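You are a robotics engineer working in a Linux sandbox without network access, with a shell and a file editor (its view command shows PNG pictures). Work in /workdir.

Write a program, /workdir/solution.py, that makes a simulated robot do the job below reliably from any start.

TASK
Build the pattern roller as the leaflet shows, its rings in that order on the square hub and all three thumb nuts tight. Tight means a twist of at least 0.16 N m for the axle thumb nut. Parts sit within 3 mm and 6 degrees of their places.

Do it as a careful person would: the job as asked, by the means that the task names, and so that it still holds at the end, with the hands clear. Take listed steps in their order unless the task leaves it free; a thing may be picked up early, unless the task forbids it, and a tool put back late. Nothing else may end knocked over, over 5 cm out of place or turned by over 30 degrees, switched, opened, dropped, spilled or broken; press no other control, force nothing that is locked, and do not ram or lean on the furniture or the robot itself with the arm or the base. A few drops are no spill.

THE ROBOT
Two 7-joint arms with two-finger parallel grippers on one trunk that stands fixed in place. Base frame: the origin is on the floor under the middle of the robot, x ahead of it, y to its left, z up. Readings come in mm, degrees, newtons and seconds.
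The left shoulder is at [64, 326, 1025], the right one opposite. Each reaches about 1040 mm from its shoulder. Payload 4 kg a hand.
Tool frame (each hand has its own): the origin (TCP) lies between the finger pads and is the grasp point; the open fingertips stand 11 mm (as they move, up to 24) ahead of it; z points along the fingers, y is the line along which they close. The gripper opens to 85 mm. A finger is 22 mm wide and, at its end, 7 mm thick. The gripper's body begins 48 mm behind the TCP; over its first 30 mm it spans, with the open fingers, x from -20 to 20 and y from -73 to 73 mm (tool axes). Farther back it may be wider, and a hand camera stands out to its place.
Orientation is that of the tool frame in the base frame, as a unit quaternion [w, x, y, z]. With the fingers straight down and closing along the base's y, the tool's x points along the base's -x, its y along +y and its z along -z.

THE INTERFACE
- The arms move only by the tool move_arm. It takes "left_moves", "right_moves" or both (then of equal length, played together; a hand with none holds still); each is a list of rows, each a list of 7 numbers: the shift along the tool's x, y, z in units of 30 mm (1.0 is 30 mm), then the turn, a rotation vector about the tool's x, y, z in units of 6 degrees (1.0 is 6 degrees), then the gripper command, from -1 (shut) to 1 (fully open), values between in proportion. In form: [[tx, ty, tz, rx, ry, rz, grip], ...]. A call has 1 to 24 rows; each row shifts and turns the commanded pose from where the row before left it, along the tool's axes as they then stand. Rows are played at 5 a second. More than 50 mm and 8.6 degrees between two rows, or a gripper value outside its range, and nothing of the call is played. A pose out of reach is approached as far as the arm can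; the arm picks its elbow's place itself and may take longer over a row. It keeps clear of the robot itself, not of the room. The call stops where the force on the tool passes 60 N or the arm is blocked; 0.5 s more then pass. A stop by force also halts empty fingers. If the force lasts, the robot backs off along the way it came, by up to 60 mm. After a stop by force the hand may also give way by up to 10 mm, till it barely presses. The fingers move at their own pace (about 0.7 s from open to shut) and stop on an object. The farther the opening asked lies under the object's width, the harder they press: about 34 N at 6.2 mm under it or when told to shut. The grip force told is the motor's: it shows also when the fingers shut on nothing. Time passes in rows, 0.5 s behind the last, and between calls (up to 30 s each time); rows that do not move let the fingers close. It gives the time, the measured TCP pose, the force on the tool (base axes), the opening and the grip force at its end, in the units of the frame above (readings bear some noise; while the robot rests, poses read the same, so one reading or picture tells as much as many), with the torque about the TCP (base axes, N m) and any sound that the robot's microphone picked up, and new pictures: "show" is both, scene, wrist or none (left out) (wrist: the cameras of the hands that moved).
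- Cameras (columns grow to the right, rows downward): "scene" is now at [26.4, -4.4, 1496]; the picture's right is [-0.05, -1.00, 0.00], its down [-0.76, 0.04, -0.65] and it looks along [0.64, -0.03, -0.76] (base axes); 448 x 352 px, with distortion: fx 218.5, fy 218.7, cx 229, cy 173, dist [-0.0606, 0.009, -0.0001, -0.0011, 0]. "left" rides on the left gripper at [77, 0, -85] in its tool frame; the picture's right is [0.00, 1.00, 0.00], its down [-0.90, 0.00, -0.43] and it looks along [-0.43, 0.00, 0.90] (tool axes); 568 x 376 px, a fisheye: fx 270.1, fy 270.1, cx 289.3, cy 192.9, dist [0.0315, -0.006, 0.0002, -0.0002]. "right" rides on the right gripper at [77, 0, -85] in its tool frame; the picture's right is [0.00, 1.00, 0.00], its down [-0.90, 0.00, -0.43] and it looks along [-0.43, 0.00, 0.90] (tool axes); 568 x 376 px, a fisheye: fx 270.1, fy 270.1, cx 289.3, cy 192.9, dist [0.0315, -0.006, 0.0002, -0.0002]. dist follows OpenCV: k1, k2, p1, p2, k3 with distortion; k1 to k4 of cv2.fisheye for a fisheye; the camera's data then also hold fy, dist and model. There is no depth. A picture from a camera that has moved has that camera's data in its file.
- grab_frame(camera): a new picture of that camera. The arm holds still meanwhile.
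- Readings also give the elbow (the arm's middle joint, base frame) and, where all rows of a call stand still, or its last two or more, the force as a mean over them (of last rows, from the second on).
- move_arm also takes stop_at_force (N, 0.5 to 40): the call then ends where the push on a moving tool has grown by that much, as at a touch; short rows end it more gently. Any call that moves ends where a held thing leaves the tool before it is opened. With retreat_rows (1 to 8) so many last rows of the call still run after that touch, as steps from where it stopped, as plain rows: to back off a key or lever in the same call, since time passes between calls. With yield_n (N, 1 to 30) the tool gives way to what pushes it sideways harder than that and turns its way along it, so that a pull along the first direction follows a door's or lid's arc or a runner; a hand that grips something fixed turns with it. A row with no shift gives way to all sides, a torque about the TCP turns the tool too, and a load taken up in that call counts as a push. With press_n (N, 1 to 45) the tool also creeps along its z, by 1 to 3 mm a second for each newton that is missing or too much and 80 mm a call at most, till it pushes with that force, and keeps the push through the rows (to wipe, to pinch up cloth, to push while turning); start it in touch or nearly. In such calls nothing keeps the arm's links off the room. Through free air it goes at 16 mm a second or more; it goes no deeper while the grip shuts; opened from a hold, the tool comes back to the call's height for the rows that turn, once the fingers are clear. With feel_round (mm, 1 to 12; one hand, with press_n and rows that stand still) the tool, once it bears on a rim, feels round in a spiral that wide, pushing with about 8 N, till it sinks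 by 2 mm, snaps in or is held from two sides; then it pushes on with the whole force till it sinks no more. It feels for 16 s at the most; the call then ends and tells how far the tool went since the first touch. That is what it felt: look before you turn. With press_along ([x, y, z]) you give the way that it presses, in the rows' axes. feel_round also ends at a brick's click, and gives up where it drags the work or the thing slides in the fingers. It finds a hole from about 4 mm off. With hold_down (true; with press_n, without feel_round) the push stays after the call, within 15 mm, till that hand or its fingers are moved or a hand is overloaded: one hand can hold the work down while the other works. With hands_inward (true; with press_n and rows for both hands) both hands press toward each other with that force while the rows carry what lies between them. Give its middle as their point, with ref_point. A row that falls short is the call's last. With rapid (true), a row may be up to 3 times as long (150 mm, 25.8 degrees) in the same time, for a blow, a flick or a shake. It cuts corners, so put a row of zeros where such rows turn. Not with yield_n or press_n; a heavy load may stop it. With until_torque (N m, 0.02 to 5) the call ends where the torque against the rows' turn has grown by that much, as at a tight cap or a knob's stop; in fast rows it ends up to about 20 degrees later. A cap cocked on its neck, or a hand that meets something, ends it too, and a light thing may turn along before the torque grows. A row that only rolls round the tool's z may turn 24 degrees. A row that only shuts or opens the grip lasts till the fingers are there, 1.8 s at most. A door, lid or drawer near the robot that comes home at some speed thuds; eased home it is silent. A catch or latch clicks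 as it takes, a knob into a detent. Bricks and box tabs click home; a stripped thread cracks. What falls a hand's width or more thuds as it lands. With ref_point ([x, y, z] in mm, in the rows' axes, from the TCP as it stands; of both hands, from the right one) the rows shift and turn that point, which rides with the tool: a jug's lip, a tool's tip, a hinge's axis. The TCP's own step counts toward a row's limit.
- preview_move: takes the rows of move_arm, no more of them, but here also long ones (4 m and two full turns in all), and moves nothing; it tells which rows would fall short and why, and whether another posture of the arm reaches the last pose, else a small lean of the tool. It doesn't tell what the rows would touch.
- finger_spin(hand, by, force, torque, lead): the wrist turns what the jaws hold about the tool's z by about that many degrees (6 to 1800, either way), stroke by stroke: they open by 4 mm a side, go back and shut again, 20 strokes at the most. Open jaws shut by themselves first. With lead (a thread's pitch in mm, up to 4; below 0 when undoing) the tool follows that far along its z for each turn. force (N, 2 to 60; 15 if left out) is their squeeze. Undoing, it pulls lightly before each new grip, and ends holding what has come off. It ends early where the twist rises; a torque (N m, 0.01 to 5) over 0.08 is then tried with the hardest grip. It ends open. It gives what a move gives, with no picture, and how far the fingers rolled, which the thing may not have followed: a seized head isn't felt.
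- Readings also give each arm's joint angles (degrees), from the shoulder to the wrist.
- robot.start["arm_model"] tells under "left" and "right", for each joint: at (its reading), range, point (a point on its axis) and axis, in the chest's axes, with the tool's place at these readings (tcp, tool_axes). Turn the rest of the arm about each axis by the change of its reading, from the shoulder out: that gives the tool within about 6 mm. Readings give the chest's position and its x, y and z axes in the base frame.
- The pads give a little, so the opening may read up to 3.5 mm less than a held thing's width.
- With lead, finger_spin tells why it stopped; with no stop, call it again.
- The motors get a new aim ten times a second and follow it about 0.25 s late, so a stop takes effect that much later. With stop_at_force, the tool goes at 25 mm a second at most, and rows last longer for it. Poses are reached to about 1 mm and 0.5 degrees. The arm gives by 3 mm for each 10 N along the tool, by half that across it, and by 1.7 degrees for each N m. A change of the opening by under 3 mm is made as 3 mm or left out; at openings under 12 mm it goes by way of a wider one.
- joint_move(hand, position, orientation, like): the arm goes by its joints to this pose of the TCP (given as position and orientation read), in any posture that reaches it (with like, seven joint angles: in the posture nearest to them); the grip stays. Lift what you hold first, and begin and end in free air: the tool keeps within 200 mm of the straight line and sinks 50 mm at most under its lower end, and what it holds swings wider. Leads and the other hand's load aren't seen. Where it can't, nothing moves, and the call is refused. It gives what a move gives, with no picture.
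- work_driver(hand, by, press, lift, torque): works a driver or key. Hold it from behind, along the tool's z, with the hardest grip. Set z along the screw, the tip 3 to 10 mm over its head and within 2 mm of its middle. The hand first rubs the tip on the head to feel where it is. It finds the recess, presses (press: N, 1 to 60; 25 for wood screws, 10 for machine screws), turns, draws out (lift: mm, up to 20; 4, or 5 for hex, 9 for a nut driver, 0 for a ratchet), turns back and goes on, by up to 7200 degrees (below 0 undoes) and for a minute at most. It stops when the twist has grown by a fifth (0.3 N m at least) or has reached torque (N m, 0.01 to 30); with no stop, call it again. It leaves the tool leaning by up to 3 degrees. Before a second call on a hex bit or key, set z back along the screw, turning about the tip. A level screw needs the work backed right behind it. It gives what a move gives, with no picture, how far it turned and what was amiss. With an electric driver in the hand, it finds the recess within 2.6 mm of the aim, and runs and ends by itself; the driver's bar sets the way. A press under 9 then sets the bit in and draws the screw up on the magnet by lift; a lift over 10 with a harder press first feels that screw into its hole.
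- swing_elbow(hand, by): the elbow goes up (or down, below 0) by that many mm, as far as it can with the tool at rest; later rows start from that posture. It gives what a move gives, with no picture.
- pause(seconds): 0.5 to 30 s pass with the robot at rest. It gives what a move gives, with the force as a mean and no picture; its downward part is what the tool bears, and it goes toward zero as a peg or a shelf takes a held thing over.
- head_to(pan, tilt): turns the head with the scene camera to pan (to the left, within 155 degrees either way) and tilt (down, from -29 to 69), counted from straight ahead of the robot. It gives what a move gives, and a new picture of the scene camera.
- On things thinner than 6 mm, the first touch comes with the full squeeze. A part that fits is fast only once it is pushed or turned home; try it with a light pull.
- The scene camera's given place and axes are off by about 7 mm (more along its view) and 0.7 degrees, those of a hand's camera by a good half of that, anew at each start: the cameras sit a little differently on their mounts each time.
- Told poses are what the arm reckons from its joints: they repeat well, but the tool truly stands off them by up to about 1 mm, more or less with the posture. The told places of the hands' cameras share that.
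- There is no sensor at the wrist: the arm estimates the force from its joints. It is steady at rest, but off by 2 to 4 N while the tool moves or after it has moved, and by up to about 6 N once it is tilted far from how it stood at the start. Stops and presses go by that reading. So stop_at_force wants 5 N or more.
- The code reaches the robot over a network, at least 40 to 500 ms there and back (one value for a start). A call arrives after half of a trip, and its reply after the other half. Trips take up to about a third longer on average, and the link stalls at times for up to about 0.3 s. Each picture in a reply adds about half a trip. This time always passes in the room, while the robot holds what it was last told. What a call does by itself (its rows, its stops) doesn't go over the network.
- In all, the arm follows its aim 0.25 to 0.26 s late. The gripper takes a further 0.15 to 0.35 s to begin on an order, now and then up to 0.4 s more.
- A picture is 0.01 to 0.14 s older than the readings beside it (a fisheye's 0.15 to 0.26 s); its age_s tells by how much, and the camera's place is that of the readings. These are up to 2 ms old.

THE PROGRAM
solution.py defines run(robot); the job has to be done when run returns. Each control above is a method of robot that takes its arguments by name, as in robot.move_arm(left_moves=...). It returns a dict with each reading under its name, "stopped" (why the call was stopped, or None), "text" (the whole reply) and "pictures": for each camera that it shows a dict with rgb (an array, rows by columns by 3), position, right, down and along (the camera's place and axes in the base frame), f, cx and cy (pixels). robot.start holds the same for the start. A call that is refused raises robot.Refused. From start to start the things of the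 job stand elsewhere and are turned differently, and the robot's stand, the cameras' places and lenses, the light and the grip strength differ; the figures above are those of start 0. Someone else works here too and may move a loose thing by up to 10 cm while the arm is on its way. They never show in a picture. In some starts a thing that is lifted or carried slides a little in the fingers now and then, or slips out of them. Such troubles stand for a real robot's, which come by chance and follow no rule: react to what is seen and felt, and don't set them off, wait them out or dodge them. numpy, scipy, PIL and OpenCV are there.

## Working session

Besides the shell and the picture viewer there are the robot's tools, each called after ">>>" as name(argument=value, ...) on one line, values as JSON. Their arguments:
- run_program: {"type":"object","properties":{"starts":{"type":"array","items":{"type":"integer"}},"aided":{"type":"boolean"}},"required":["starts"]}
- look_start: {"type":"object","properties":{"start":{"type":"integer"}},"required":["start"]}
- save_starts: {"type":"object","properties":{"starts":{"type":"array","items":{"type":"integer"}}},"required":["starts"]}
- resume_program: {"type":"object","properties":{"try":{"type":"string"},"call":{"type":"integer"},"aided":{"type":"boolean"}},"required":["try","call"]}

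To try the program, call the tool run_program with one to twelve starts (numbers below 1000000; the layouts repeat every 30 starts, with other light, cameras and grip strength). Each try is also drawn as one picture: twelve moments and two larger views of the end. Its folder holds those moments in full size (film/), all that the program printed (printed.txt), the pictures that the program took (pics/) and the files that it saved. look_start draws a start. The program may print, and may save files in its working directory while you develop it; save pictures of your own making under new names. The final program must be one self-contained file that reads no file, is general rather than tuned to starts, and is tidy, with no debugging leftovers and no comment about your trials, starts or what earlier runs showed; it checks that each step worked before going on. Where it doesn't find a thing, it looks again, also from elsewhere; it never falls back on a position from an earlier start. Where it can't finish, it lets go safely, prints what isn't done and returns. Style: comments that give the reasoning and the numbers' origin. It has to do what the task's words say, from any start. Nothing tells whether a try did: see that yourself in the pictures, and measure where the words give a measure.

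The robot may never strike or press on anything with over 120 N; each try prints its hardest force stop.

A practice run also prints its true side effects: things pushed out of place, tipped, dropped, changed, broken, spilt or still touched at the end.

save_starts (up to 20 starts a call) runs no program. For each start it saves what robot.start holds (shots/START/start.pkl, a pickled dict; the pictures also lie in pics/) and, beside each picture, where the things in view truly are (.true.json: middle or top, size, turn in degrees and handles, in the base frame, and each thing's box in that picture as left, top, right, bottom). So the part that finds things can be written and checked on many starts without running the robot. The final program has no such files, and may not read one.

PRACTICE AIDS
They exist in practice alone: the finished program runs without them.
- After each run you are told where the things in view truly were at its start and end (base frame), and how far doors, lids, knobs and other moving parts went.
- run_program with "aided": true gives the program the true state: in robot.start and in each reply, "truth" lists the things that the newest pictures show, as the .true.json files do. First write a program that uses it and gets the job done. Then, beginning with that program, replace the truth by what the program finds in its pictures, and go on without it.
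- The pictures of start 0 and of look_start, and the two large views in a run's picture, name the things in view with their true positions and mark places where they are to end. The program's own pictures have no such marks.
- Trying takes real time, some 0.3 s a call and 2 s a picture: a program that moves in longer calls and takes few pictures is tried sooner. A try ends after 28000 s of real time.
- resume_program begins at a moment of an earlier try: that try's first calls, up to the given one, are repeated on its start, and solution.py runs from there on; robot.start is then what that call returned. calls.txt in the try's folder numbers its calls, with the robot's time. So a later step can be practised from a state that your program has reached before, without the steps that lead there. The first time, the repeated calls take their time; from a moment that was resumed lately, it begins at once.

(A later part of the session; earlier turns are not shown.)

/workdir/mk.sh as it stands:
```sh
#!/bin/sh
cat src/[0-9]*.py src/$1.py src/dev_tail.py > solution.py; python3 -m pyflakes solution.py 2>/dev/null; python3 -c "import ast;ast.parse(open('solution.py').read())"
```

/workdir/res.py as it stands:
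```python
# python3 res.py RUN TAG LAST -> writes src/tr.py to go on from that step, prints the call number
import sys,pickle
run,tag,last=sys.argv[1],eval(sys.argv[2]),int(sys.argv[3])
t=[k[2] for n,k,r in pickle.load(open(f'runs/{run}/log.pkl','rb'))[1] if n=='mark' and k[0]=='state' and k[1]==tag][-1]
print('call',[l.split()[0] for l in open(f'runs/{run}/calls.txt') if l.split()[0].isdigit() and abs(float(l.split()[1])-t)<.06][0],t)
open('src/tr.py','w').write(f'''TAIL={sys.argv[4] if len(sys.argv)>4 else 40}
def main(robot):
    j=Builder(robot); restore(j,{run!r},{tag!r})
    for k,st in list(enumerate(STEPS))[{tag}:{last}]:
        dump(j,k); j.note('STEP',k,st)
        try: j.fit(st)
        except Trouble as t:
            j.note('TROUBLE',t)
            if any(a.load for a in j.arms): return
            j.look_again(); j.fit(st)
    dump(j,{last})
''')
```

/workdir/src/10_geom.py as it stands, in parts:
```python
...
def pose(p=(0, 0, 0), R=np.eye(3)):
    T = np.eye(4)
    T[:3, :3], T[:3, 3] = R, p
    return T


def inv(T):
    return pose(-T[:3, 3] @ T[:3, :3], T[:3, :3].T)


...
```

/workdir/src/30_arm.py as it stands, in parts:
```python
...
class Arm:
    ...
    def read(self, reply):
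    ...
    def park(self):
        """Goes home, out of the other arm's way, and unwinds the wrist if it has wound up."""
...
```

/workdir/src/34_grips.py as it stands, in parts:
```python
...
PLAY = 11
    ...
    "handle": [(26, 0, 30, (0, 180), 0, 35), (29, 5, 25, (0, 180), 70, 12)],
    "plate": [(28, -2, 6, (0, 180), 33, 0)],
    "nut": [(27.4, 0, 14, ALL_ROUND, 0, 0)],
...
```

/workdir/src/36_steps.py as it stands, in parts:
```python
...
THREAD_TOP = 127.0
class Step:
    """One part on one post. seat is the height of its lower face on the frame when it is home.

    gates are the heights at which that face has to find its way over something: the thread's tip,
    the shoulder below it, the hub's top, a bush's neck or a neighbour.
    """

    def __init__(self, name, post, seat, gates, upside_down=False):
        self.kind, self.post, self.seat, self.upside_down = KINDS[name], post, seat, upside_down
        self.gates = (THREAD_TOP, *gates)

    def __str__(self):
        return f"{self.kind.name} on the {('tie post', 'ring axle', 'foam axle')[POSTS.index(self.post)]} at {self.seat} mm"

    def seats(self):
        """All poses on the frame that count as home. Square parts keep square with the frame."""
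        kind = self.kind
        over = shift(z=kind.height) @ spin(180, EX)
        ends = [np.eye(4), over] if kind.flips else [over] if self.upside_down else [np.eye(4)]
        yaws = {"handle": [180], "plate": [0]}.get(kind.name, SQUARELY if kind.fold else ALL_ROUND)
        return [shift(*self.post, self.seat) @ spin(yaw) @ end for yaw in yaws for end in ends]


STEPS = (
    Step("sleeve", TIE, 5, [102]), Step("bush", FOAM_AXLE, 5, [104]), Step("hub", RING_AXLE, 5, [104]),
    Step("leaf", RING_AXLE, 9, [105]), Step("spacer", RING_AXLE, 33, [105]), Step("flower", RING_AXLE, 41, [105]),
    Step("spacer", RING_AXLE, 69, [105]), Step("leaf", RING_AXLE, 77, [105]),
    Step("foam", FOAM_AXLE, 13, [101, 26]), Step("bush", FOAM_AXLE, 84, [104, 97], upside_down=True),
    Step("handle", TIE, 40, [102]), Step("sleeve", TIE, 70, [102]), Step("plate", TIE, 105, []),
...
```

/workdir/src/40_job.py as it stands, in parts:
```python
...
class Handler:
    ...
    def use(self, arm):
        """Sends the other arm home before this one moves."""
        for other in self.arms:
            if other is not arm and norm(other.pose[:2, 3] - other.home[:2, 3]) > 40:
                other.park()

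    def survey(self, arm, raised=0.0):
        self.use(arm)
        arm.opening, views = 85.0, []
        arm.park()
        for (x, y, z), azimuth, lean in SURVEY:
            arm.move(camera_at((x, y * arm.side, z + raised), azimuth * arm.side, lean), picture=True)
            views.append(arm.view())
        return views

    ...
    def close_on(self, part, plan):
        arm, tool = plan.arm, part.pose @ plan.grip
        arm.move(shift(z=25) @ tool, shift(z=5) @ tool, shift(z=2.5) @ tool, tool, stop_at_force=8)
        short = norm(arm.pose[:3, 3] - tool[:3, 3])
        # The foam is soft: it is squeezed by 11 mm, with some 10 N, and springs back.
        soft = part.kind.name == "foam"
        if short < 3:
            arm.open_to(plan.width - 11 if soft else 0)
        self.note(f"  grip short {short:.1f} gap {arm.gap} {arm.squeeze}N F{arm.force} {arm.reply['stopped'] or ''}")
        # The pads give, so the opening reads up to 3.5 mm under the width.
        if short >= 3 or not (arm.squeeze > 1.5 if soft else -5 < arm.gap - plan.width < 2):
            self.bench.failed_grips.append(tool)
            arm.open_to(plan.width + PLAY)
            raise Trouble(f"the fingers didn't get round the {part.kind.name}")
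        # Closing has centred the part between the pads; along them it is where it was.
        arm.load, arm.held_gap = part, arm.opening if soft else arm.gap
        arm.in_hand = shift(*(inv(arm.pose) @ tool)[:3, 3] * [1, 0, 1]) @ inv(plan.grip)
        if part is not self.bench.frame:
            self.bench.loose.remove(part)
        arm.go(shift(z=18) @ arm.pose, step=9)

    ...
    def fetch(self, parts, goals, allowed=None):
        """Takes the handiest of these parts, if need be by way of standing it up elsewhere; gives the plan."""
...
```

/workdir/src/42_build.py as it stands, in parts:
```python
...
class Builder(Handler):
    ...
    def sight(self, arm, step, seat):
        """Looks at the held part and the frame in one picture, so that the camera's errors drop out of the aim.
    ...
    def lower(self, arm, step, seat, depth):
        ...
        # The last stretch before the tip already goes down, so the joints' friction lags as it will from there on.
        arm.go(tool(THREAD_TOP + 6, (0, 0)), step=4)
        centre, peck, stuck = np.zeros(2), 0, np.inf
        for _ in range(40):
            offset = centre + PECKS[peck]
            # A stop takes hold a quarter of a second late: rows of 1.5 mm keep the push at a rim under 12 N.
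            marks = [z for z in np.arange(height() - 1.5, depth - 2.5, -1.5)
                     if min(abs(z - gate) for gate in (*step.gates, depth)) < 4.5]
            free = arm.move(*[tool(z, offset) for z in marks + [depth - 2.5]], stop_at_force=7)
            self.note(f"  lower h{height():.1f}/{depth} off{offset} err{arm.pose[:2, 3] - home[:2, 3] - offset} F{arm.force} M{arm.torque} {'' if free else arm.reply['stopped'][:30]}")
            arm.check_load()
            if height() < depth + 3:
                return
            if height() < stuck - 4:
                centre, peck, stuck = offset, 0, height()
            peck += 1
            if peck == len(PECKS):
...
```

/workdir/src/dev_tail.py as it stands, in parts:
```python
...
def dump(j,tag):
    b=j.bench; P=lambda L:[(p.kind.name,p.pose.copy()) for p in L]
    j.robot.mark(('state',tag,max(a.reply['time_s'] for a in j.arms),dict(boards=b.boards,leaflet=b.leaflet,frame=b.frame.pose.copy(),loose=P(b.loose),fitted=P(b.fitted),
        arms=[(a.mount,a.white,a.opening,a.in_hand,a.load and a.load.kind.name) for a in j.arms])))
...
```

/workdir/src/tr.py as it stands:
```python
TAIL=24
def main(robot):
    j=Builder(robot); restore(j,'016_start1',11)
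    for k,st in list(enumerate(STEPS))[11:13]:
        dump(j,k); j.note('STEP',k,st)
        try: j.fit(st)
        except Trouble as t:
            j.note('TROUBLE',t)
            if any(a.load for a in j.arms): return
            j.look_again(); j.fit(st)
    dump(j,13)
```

View /workdir/v/s.png

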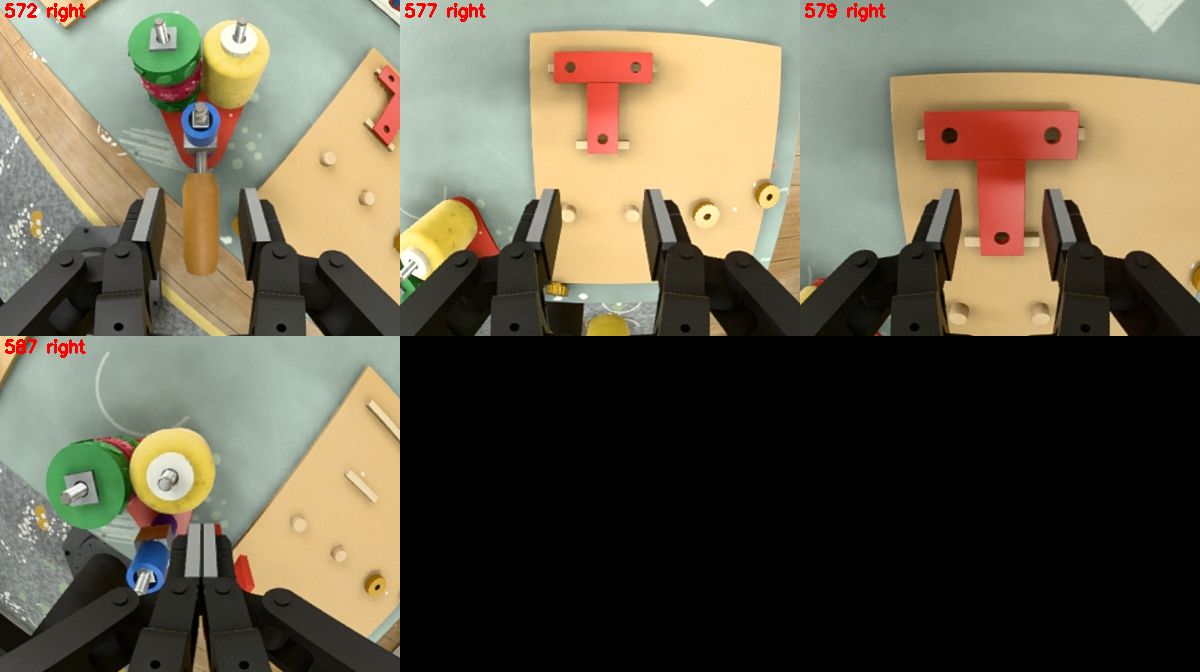

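```bash
cd /workdir
python3 - <<'E'
s=open('src/34_grips.py').read()
s=s.replace('"plate": [(28, -2, 6, (0, 180), 33, 0)]','"plate": [(28, -7, 6, (0, 180), 22, 0)]')
open('src/34_grips.py','w').write(s)
s=open('src/40_job.py').read()
s=s.replace('''            self.use(arm)
            arm.opening = plan.width + PLAY
''','''            self.use(arm)
            if np.abs(arm.joints[[4, 6]]).max() > 100:
                arm.park()
            arm.opening = plan.width + PLAY
''').replace("plan.width - 11 if soft","plan.width - 15 if soft").replace("squeezed by 11 mm, with some 10 N,","squeezed by 15 mm, with a few newtons,")
open('src/40_job.py','w').write(s)
s=open('src/36_steps.py').read()
s=s.replace("gates, upside_down=False):","gates, upside_down=False, push=7):").replace("        self.gates = (THREAD_TOP, *gates)\n","        self.gates, self.push = (THREAD_TOP, *gates), push\n").replace("[101, 26])","[101, 26], push=14)").replace("upside_down=True)","upside_down=True, push=10)")
s=s.replace('''a bush's neck or a neighbour.
''','''a bush's neck or a neighbour. push (N) is what it may take on the
    way: the force reading wanders by 4 N, and the foam rubs on the bushes' necks.
''')
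open('src/36_steps.py','w').write(s)
s=open('src/42_build.py').read()
s=s.replace("marks + [depth - 2.5]], stop_at_force=7)","marks + [depth - 2.5]], stop_at_force=step.push + 5 * (peck > 6))")
open('src/42_build.py','w').write(s)
E
python3 res.py 017_start1 12 13 24
cat >> src/tr.py <<'E'
    step=STEPS[13]; b=j.bench
    plan=j.fetch([p for p in b.loose if p.kind is step.kind],[(b.frame.pose@s,0.0) for s in step.seats()],lambda T:np.abs(T[:,2,2])>.999)
    a,seat=plan.arm,inv(b.frame.pose)@plan.goal
    j.sight(a,step,seat); dump(j,'nut')
E
./mk.sh tr
```

```text
call 239 572.5
```

```bash
cd /workdir && ls && wc -l src/*.py && cat src/tr.py
```

```text
a.txt
b.txt
ba.py
ba2.py
ba3.py
brd.py
cal.py
cols.py
cup.py
dev.py
dims.py
dims2.py
dims3.py
drift.py
fnd.py
handv.py
leaf.py
lib.py
masks.py
mk.sh
mont.py
mos.py
pads.py
pics
pl.py
res.py
runs
rv.py
sheet.py
shots
solution.py
src
start0
surv.py
up.py
v
    9 src/00_head.py
  214 src/10_geom.py
   75 src/15_parts.py
   33 src/17_hand.py
  189 src/20_cam.py
  112 src/22_calib.py
   48 src/24_boards.py
  202 src/26_find.py
  165 src/30_arm.py
   63 src/32_bench.py
  109 src/34_grips.py
   38 src/36_steps.py
  211 src/40_job.py
  102 src/42_build.py
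   88 src/base0.py
   35 src/dev_tail.py
   14 src/t1.py
    6 src/t10.py
   39 src/t2.py
   39 src/t3.py
   27 src/t4.py
   60 src/t5.py
   22 src/t6.py
   12 src/t7.py
   13 src/t8.py
   13 src/t9.py
   37 src/tb.py
   15 src/tr.py
 1990 total
TAIL=24
def main(robot):
    j=Builder(robot); restore(j,'017_start1',12)
    for k,st in list(enumerate(STEPS))[12:13]:
        dump(j,k); j.note('STEP',k,st)
        try: j.fit(st)
        except Trouble as t:
            j.note('TROUBLE',t)
            if any(a.load for a in j.arms): return
            j.look_again(); j.fit(st)
    dump(j,13)
    step=STEPS[13]; b=j.bench
    plan=j.fetch([p for p in b.loose if p.kind is step.kind],[(b.frame.pose@s,0.0) for s in step.seats()],lambda T:np.abs(T[:,2,2])>.999)
    a,seat=plan.arm,inv(b.frame.pose)@plan.goal
    j.sight(a,step,seat); dump(j,'nut')
```

```bash
cd /workdir && cat src/00_head.py src/10_geom.py src/15_parts.py src/17_hand.py
```

```text
from functools import cached_property, lru_cache

import numpy as np
import cv2
from scipy.spatial.transform import Rotation


class Trouble(Exception):
    """A step did not work out; the text tells how."""


# ---------------------------------------------------------------- poses (4 x 4, mm and degrees)

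EX, EY, EZ = np.eye(3)


def turn(vector):
    """Rotation matrix of a rotation vector in degrees."""
    return cv2.Rodrigues(np.radians(np.asarray(vector, float)))[0]


def turn_vector(R):
    return np.degrees(Rotation.from_matrix(R).as_rotvec())


def pose(p=(0, 0, 0), R=np.eye(3)):
    T = np.eye(4)
    T[:3, :3], T[:3, 3] = R, p
    return T


def inv(T):
    return pose(-T[:3, 3] @ T[:3, :3], T[:3, :3].T)


def apply(T, points):
    return np.asarray(points, float) @ T[:3, :3].T + T[:3, 3]


def shift(x=0.0, y=0.0, z=0.0):
    return pose((x, y, z))


def spin(degrees, axis=EZ):
    return pose(R=turn(degrees * axis))


def norm(v):
    return float(np.linalg.norm(v))


def unit(v):
    return np.asarray(v, float) / (norm(v) + 1e-12)


def wrap(angle, period=360.0):
    return (angle + period / 2) % period - period / 2


def heading(v):
    return float(np.degrees(np.arctan2(v[1], v[0])))


def angle_between(a, b):
    return float(np.degrees(np.arccos(np.clip(unit(a) @ unit(b), -1, 1))))


def tip_onto(a, b):
    """The smallest rotation that takes direction a to direction b."""
    axis = np.cross(a, b)
    if norm(axis) < 1e-9:
        axis = np.cross(a, EX if abs(a[0]) < 0.9 else EY)
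    return turn(unit(axis) * angle_between(a, b))


def about(point, R):
    """The motion that turns things by R about a point."""
    return pose(point - R @ point, R)


# ---------------------------------------------------------------- shapes

def circle(radius, x=0.0, y=0.0, sides=40):
    a = np.arange(sides) * 2 * np.pi / sides
    return np.c_[x + radius * np.cos(a), y + radius * np.sin(a)]


def rectangle(x0, x1, y0, y1):
    return np.array([[x0, y0], [x1, y0], [x1, y1], [x0, y1]], float)


def square(side, x=0.0, y=0.0):
    return rectangle(x - side / 2, x + side / 2, y - side / 2, y + side / 2)


class Solid:
    """A convex body between a lower and an upper outline (anticlockwise), or a hole of that form."""

    def __init__(self, outline, z0, z1, upper=None, place=np.eye(4), hole=False):
        upper = outline if upper is None else upper
        self.form, self.place, n = (outline, z0, z1, upper), place, len(outline)
        self.lo = apply(place, np.c_[outline, np.full(n, z0)])
        self.hi = apply(place, np.c_[upper, np.full(n, z1)])
        self.hole = hole
        sides = np.cross(np.roll(self.lo, -1, 0) - self.lo, self.hi - self.lo)
        sides /= np.linalg.norm(sides, axis=1, keepdims=True)
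        self.normals = np.vstack([sides, -place[:3, 2], place[:3, 2]])
        self.offsets = np.sum(self.normals * np.vstack([self.lo, self.lo[0], self.hi[0]]), 1)
        self.corners = np.vstack([self.lo, self.hi])
        self.middle = self.corners.mean(0)

    def moved(self, motion):
        return Solid(*self.form, motion @ self.place)

    @cached_property
    def skin(self):
        """Points all over the surface, in cells of 5 mm: too close for a finger to fit between them."""
        def filled(a, b):
            return np.linspace(a, b, int(np.linalg.norm(b - a, axis=-1).max() / 4) + 2)
        rims = np.array([self.lo, self.hi])
        lo, hi = filled(rims, np.roll(rims, -1, 1)).swapaxes(0, 1).reshape(2, -1, 3)
        points = np.vstack([self.lo, self.hi] + [filled(a, b).reshape(-1, 3) for a, b in
                                                 ((lo, hi), (lo, lo.mean(0)), (hi, hi.mean(0)))])
        return points[np.unique(np.floor(points / 5), axis=0, return_index=True)[1]]

    def edges(self):
        """Each edge as start, end and the normals of the two faces that meet in it."""
        n = len(self.lo)
        for i in range(n):
            j = (i + 1) % n
            side = self.normals[i]
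            if self.hole:
                yield self.lo[i], self.lo[j], self.normals[n], self.normals[n]
                yield self.hi[i], self.hi[j], self.normals[n + 1], self.normals[n + 1]
            else:
                yield self.lo[i], self.lo[j], self.normals[n], side
                yield self.hi[i], self.hi[j], self.normals[n + 1], side
                yield self.lo[j], self.hi[j], side, self.normals[j]

    def distance(self, points):
        """Signed distance to the surface; near corners it errs on the small, safe side."""
        return (points @ self.normals.T - self.offsets).max(-1)

    def hides(self, eye, points, margin):
        """Which points this body, grown by the margin, covers as seen from the eye."""
        room = self.offsets + margin - self.normals @ eye
        rate = (points - eye) @ self.normals.T
        t = room / np.where(np.abs(rate) < 1e-9, 1e-9, rate)
        enter = np.where(rate <= -1e-9, t, 0.0).max(1)
        leave = np.where(rate > -1e-9, t, 1.0).min(1)
        return enter < np.minimum(leave, 1.0)

    def passes(self, eye, points, margin):
        """Which points the eye sees clean through this hole, narrowed by the margin."""
        through = np.full(len(points), margin > 0)
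        for normal, offset in zip(self.normals[-2:], self.offsets[-2:]):
            t = (offset - normal @ eye) / ((points - eye) @ normal + 1e-9)
            through &= ((eye + t[:, None] * (points - eye)) @ self.normals[:-2].T < self.offsets[:-2] - margin).all(1)
        return through


class Shape:
    """Solids and holes, with points along all edges that a picture could show."""

    def __init__(self, *solids, spacing=1.2):
        self.solids, self.holes = [s for s in solids if not s.hole], [s for s in solids if s.hole]
        rows = []
        for number, solid in enumerate(solids):
            for a, b, n1, n2 in solid.edges():
                count = max(1, int(norm(b - a) / spacing))
                for t in (np.arange(count) + 0.5) / count:
                    rows.append(np.r_[a + t * (b - a), unit(b - a), n1, n2, solid.hole, number])
        rows = np.array(rows).reshape(-1, 14)
        # Edges that touch or lie inside another solid are not on the surface's outline.
        for number, solid in enumerate(solids):
            if not solid.hole:
                buried = solid.distance(rows[:, :3] + 0.3 * (rows[:, 6:9] + rows[:, 9:12])) < -0.05
                rows = rows[~buried | (rows[:, 13] == number) | (rows[:, 12] > 0)]
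        self.points, self.tangents, self.n1, self.n2 = np.split(rows[:, :12], 4, axis=1)
        self.on_hole, self.owner = rows[:, 12] > 0, rows[:, 13].astype(int)
        self.crease = self.on_hole | (np.sum(self.n1 * self.n2, 1) < 0.7)
        self.corners = np.vstack([solid.corners for solid in self.solids])
        self.known = {}
        self.middle = (self.corners.min(0) + self.corners.max(0)) / 2
        self.radius = np.linalg.norm(self.corners - self.middle, axis=1).max()

    @cached_property
    def skin(self):
        return np.vstack([solid.skin for solid in self.solids])

    @cached_property
    def core(self):
        """Points well within the material, where a picture has the part's own colour."""
        points = np.vstack([s.middle + 0.8 * (s.skin - s.middle) for s in self.solids])
        for hole in self.holes:
            points = points[hole.distance(points) > 1]
        return points[::max(1, len(points) // 80)]

    def distance(self, points):
        return np.min([s.distance(points) for s in self.solids], 0)

    def hides(self, eye, points, margin):
        hidden = np.zeros(len(points), bool)
        for solid in self.solids:
            hidden |= solid.hides(eye, points, margin)
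        for hole in self.holes:
            hidden &= ~hole.passes(eye, points, margin)
        return hidden

    def seen(self, eye):
        """Numbers of the edge points that show from the eye: outlines and creases, unless covered."""
        view = eye - self.points
        front1, front2 = np.sum(view * self.n1, 1) > 0, np.sum(view * self.n2, 1) > 0
        index = np.flatnonzero((front1 != front2) | (front1 & self.crease))
        return index[~self.hides(eye, self.points[index], -0.25)]

    def seen_from(self, eye):
        """Some 50 of the points that show, for a rough search; eyes within about 10 degrees share one answer."""
        key = tuple(np.round(unit(eye - self.middle) * 5))
            index = self.seen(self.middle + 300 * unit(key))
            self.known[key] = index[::max(1, len(index) // 50)]


# ---------------------------------------------------------------- the kit

TABLE, BOARD = 740.0, 748.0
BOARD_SIZE = np.array([280.0, 260.0])
TIE, RING_AXLE, FOAM_AXLE = (0.0, 0.0), (65.0, 29.0), (65.0, -29.0)
POSTS = (TIE, RING_AXLE, FOAM_AXLE)


def rod(radius, z0, z1, x=0.0, y=0.0, upper=None, **options):
    sides = 40 if radius > 10 else 20
    top = None if upper is None else circle(upper, x, y, sides)
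    return Solid(circle(radius, x, y, sides), z0, z1, top, **options)


def base_outline():
    round_all = np.vstack([circle(23.9, *post) for post in POSTS]).astype(np.float32)
    return cv2.convexHull(round_all, clockwise=False)[:, 0].astype(float)


ALONG_HANDLE = pose((0, 0, 15), turn(90 * EY))
SHAPES = {
    "board": Shape(Solid(square(1) * BOARD_SIZE, 0, BOARD - TABLE), spacing=6),
    "frame": Shape(Solid(base_outline(), 0, 5), Solid(square(11.6), 5, 102), rod(4.9, 5, 104, *RING_AXLE),
                   rod(4.9, 5, 104, *FOAM_AXLE), *[rod(3.95, 102, 126.5, *post) for post in POSTS]),
    "sleeve": Shape(rod(13, 0, 35), rod(8.6, 0, 35, hole=True)),
    "bush": Shape(rod(14, 0, 8), rod(8.9, 8, 21), rod(5.2, 0, 21, hole=True)),
    "hub": Shape(rod(19, 0, 4), Solid(square(20), 4, 100), rod(5.3, 0, 100, hole=True)),
    "leaf": Shape(rod(28.5, 0, 24), Solid(square(20.6), 0, 24, hole=True)),
    "flower": Shape(rod(28.5, 0, 28), Solid(square(20.6), 0, 28, hole=True)),
    "spacer": Shape(rod(22, 0, 8), Solid(square(20.6), 0, 8, hole=True)),
    "foam": Shape(rod(24, 0, 3.5, upper=27.5), rod(27.5, 3.5, 80.5), rod(27.5, 80.5, 84, upper=24),
                  rod(9.1, 0, 84, hole=True)),
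    "handle": Shape(Solid(square(26), 0, 30), Solid(square(12.6), 0, 30, hole=True),
                    rod(4, 13, 33, place=ALONG_HANDLE), rod(11, 33, 45, upper=14.5, place=ALONG_HANDLE),
                    rod(14.5, 45, 108, place=ALONG_HANDLE), rod(14.5, 108, 118, upper=10.5, place=ALONG_HANDLE)),
    "plate": Shape(Solid(rectangle(51, 79, -44, 44), 0, 6), Solid(rectangle(-14, 51, -14, 14), 0, 6),
                   *[rod(4.7, 0, 6, *post, hole=True) for post in POSTS]),
    "nut": Shape(rod(13.7, 0, 14), rod(4.1, 0, 14, hole=True)),
}
# What is fixed on the left and the right board: two pegs and a cup; two pegs and two rails.
FIXTURES = (Shape(rod(7.5, 8, 21, 96, 88.5), rod(4.5, 8, 21, 100, 5), rod(12.5, 8, 23, -95, -85)),
            Shape(rod(7.2, 8, 21, -40, 95), rod(7.2, 8, 21, -40, 30), Solid(rectangle(25, 37, 34, 86), 8, 16),
                  Solid(rectangle(96, 108, 7, 113), 8, 16)))


class Kind:
    """What is known of one kind of part. Its own z is the axis of its bore, with z = 0 at its foot.

    tints: the ranges of its colour against the table's, see tints().
    tilts: how far its axis may be from upright where it lies; about 90 is on its side.
    fold: how many turns about the axis look alike (0 for round). flips: it is the same upside down.
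    """

    def __init__(self, name, count, tints, tilts, fold=0, flips=True, shape=None):
        self.name, self.count, self.tilts, self.fold, self.flips = name, count, tilts, fold, flips
        self.low, self.high = np.array(tints, float).T
        self.shape = shape or SHAPES[name]
        self.height = self.shape.corners[:, 2].max()


ANY, GREY = (-3, 3), ((-0.1, 0.2), (-0.14, 0.14))
KINDS = {kind.name: kind for kind in (
    Kind("frame", 1, ((0.35, 3), (-0.45, 0.08), ANY), (0,), 1, False),
    Kind("foam", 1, ((-0.02, 0.24), (-1.2, -0.16), (-0.3, 3)), (0, 14, 90)),
    Kind("leaf", 2, ((-3, -0.22), (-3, -0.15), ANY), (0, 15, 90), 4),
    Kind("flower", 1, ((0.4, 3), (0.04, 3), ANY), (0, 15, 90), 4),
    Kind("sleeve", 2, ((-3, 0.0), (0.12, 3), ANY), (0, 22, 90)),
    Kind("plate", 1, ((0.35, 3), (-0.45, 0.08), ANY), (0,), 1),
    Kind("handle", 1, ((0.28, 0.8), (-1.5, -0.33), ANY), (0, 90), 1),
    Kind("nut", 3, ((0.05, 0.55), (-3, -0.4), ANY), (0, 25, 47, 90)),
    Kind("spacer", 2, (*GREY, (-3, -0.15)), (0, 18), 4),
    Kind("bush", 2, (*GREY, (0.08, 3)), (0, 27, 111, 180), 0, False),
    Kind("hub", 1, (*GREY, ANY), (0, 95), 4, False))}


# ---------------------------------------------------------------- the hand

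CAMERA = pose((77, 0, -85), np.array([[0, 1, 0], [-0.90259, 0, -0.43051], [-0.43051, 0, 0.90259]]).T)
WRIST = 309.5


def tip_ahead(gap):
    """How far the fingertips stand ahead of the TCP: they swing on links of 57.5 mm (11 mm open, 24 shut)."""
    return np.sqrt(57.5 ** 2 - (gap / 2 - 5.7) ** 2) - 33.0


def leaning(azimuth, lean):
    """Tool axes with the fingers leaning out from straight down toward the azimuth, camera on top."""
    return turn(azimuth * EZ) @ turn(-lean * EY) @ np.diag([1.0, -1.0, -1.0])


@lru_cache(None)
def hand_solids(gap):
    """The hand in the tool frame: two pads first, then the fingers' links, then all behind the palm."""
    half, tip = gap / 2, tip_ahead(gap)
    links = [(11, tip - 37.5, (half, half + 7.5), tip, (half, half + 7.5)),
             (11, tip - 37.5, (half + 3, half + 18), tip - 8, (half + 3, half + 12)),
             (13.5, tip - 58, (half + 1, half + 32), tip - 34, (half + 1, half + 23)),
             (19.5, -80, (6, 20), tip - 40, (half + 1, half + 13)),
             (14, -92, (25, 71 - 0.15 * half), tip - 52, (half + 15, half + 33))]
    solids = [Solid(rectangle(-x, x, *back), z0, z1, rectangle(-x, x, *front), spin(side))
              for x, z0, back, z1, front in links for side in (0, 180)]
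    palm = Solid(rectangle(-22, 22, -38, 38), -90, -50, rectangle(-16, 16, -24, 24))
    return solids + [palm, Solid(circle(39, sides=12), -140, -88), Solid(circle(46, sides=12), -340, -140),
                     Solid(rectangle(-58, -30, -21, 21), -123, -83), Solid(square(30), -29, 0, place=CAMERA),
                     Solid(rectangle(30, 72, -46, 46), -165, -140)]
```

>>> resume_program(try="017_start1", call=239)

```text
start 1: the program ran to its end; ended at 624 s after 24 calls; force stops 0; side effects: pr nut1 is still touched; picture: runs/018_start1/film.png
truly, at the start (base frame, mm): pattern roller frame middle [700.0, 52.0, 803.0], turned 7.0 degrees; square hub middle [800.0, 354.0, 798.0], turned -13.0 degrees; leaf ring middle [583.0, 450.0, 760.0], turned -92.0 degrees; ring spacer middle [681.0, 322.0, 752.0], turned 99.0 degrees; flower ring middle [806.0, 268.0, 762.0], turned 160.0 degrees; ring spacer middle [677.0, 241.0, 752.0], turned 139.0 degrees; leaf ring middle [675.0, 446.0, 760.0], turned -92.0 degrees; flanged bush middle [530.0, 347.0, 756.0], turned 24.0 degrees; foam feed sleeve middle [775.0, 443.0, 790.0], turned -92.0 degrees; flanged bush middle [579.0, 277.0, 760.0], turned -92.0 degrees; tie sleeve middle [541.0, -257.0, 765.0], turned 130.0 degrees; tie sleeve middle [816.0, -85.0, 757.0], turned -68.0 degrees; roller handle middle [763.0, -310.0, 763.0], turned -47.0 degrees; top plate middle [734.0, -155.0, 759.0], turned -90.0 degrees; axle thumb nut middle [639.0, -338.0, 755.0], turned 110.0 degrees; axle thumb nut middle [620.0, -264.0, 755.0], turned 90.0 degrees
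truly, at the end (base frame, mm): pattern roller frame middle [563.0, 10.0, 803.0], turned -46.0 degrees; square hub middle [567.0, 54.0, 795.0], turned -46.0 degrees; leaf ring middle [567.0, 54.0, 829.0], turned -136.0 degrees; flower ring middle [567.0, 54.0, 795.0], turned 134.0 degrees; leaf ring middle [567.0, 54.0, 761.0], turned -136.0 degrees; foam feed sleeve middle [606.0, 12.0, 795.0], turned -138.0 degrees; flanged bush middle [607.0, 12.0, 834.0], turned -156.0 degrees; tie sleeve middle [539.0, -13.0, 828.0], turned 154.0 degrees; tie sleeve middle [540.0, -13.0, 762.0], turned -36.0 degrees; roller handle middle [501.0, -48.0, 794.0], turned -46.0 degrees; top plate middle [564.0, 10.0, 848.0], turned -47.0 degrees; axle thumb nut middle [639.0, -338.0, 755.0], turned 110.0 degrees; axle thumb nut middle [540.0, -12.0, 884.0], turned 119.0 degrees; axle thumb nut middle [514.0, -100.0, 751.0], turned 14.0 degrees; parts board middle [677.0, 358.0, 752.0], turned -92.0 degrees; parts board middle [662.0, -215.0, 750.0], turned -90.0 degrees
572 STEP 12 plate on the tie post at 105 mm
572  plan plate right cost 1.0 at [ 733. -156.  759.] tilt 0 pick az-0/l24 put az43/l24
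576   look plate s0.92 moved 0.6 1.9
579   look plate s0.90 moved 0.8 1.4
583   grip short 0.6 gap 27.9 43.9N F[-1.5  0.2  1.9] 
588   hand s0.81 [-0.   0.7  0.2] [ 0.1 -0.1  0.2]
588   frame s0.84 [ 0.3 -0.5 -0.4] 43.3
593   lower h106.2/105 off[0. 0.] err[0.9 0.1] F[-0.1 -0.3  2.4] M[-0.   0.1 -0.1] stopped in row 12 (right hand)
598   frame s0.70 [ 0.5 -0.   1. ] 43.3
598   confirm 0.75 0.84 [ 0.3  0.4 -0.9] -0.3
598  plan nut right cost 1.4 at [ 619. -265.  755.] tilt 1 pick az-0/l1 put az28/l0
612   look nut s0.91 moved 1.0 2.2
614   look nut s0.70 moved 1.0 1.4
618   grip short 0.4 gap 27.9 43.9N F[-0.5  2.2  1.6] 
624   hand s0.62 [0.7 0.1 0.5] [0.  0.5 0. ]
624   frame s0.68 [-0.7  0.1 -1.2] 43.3
```

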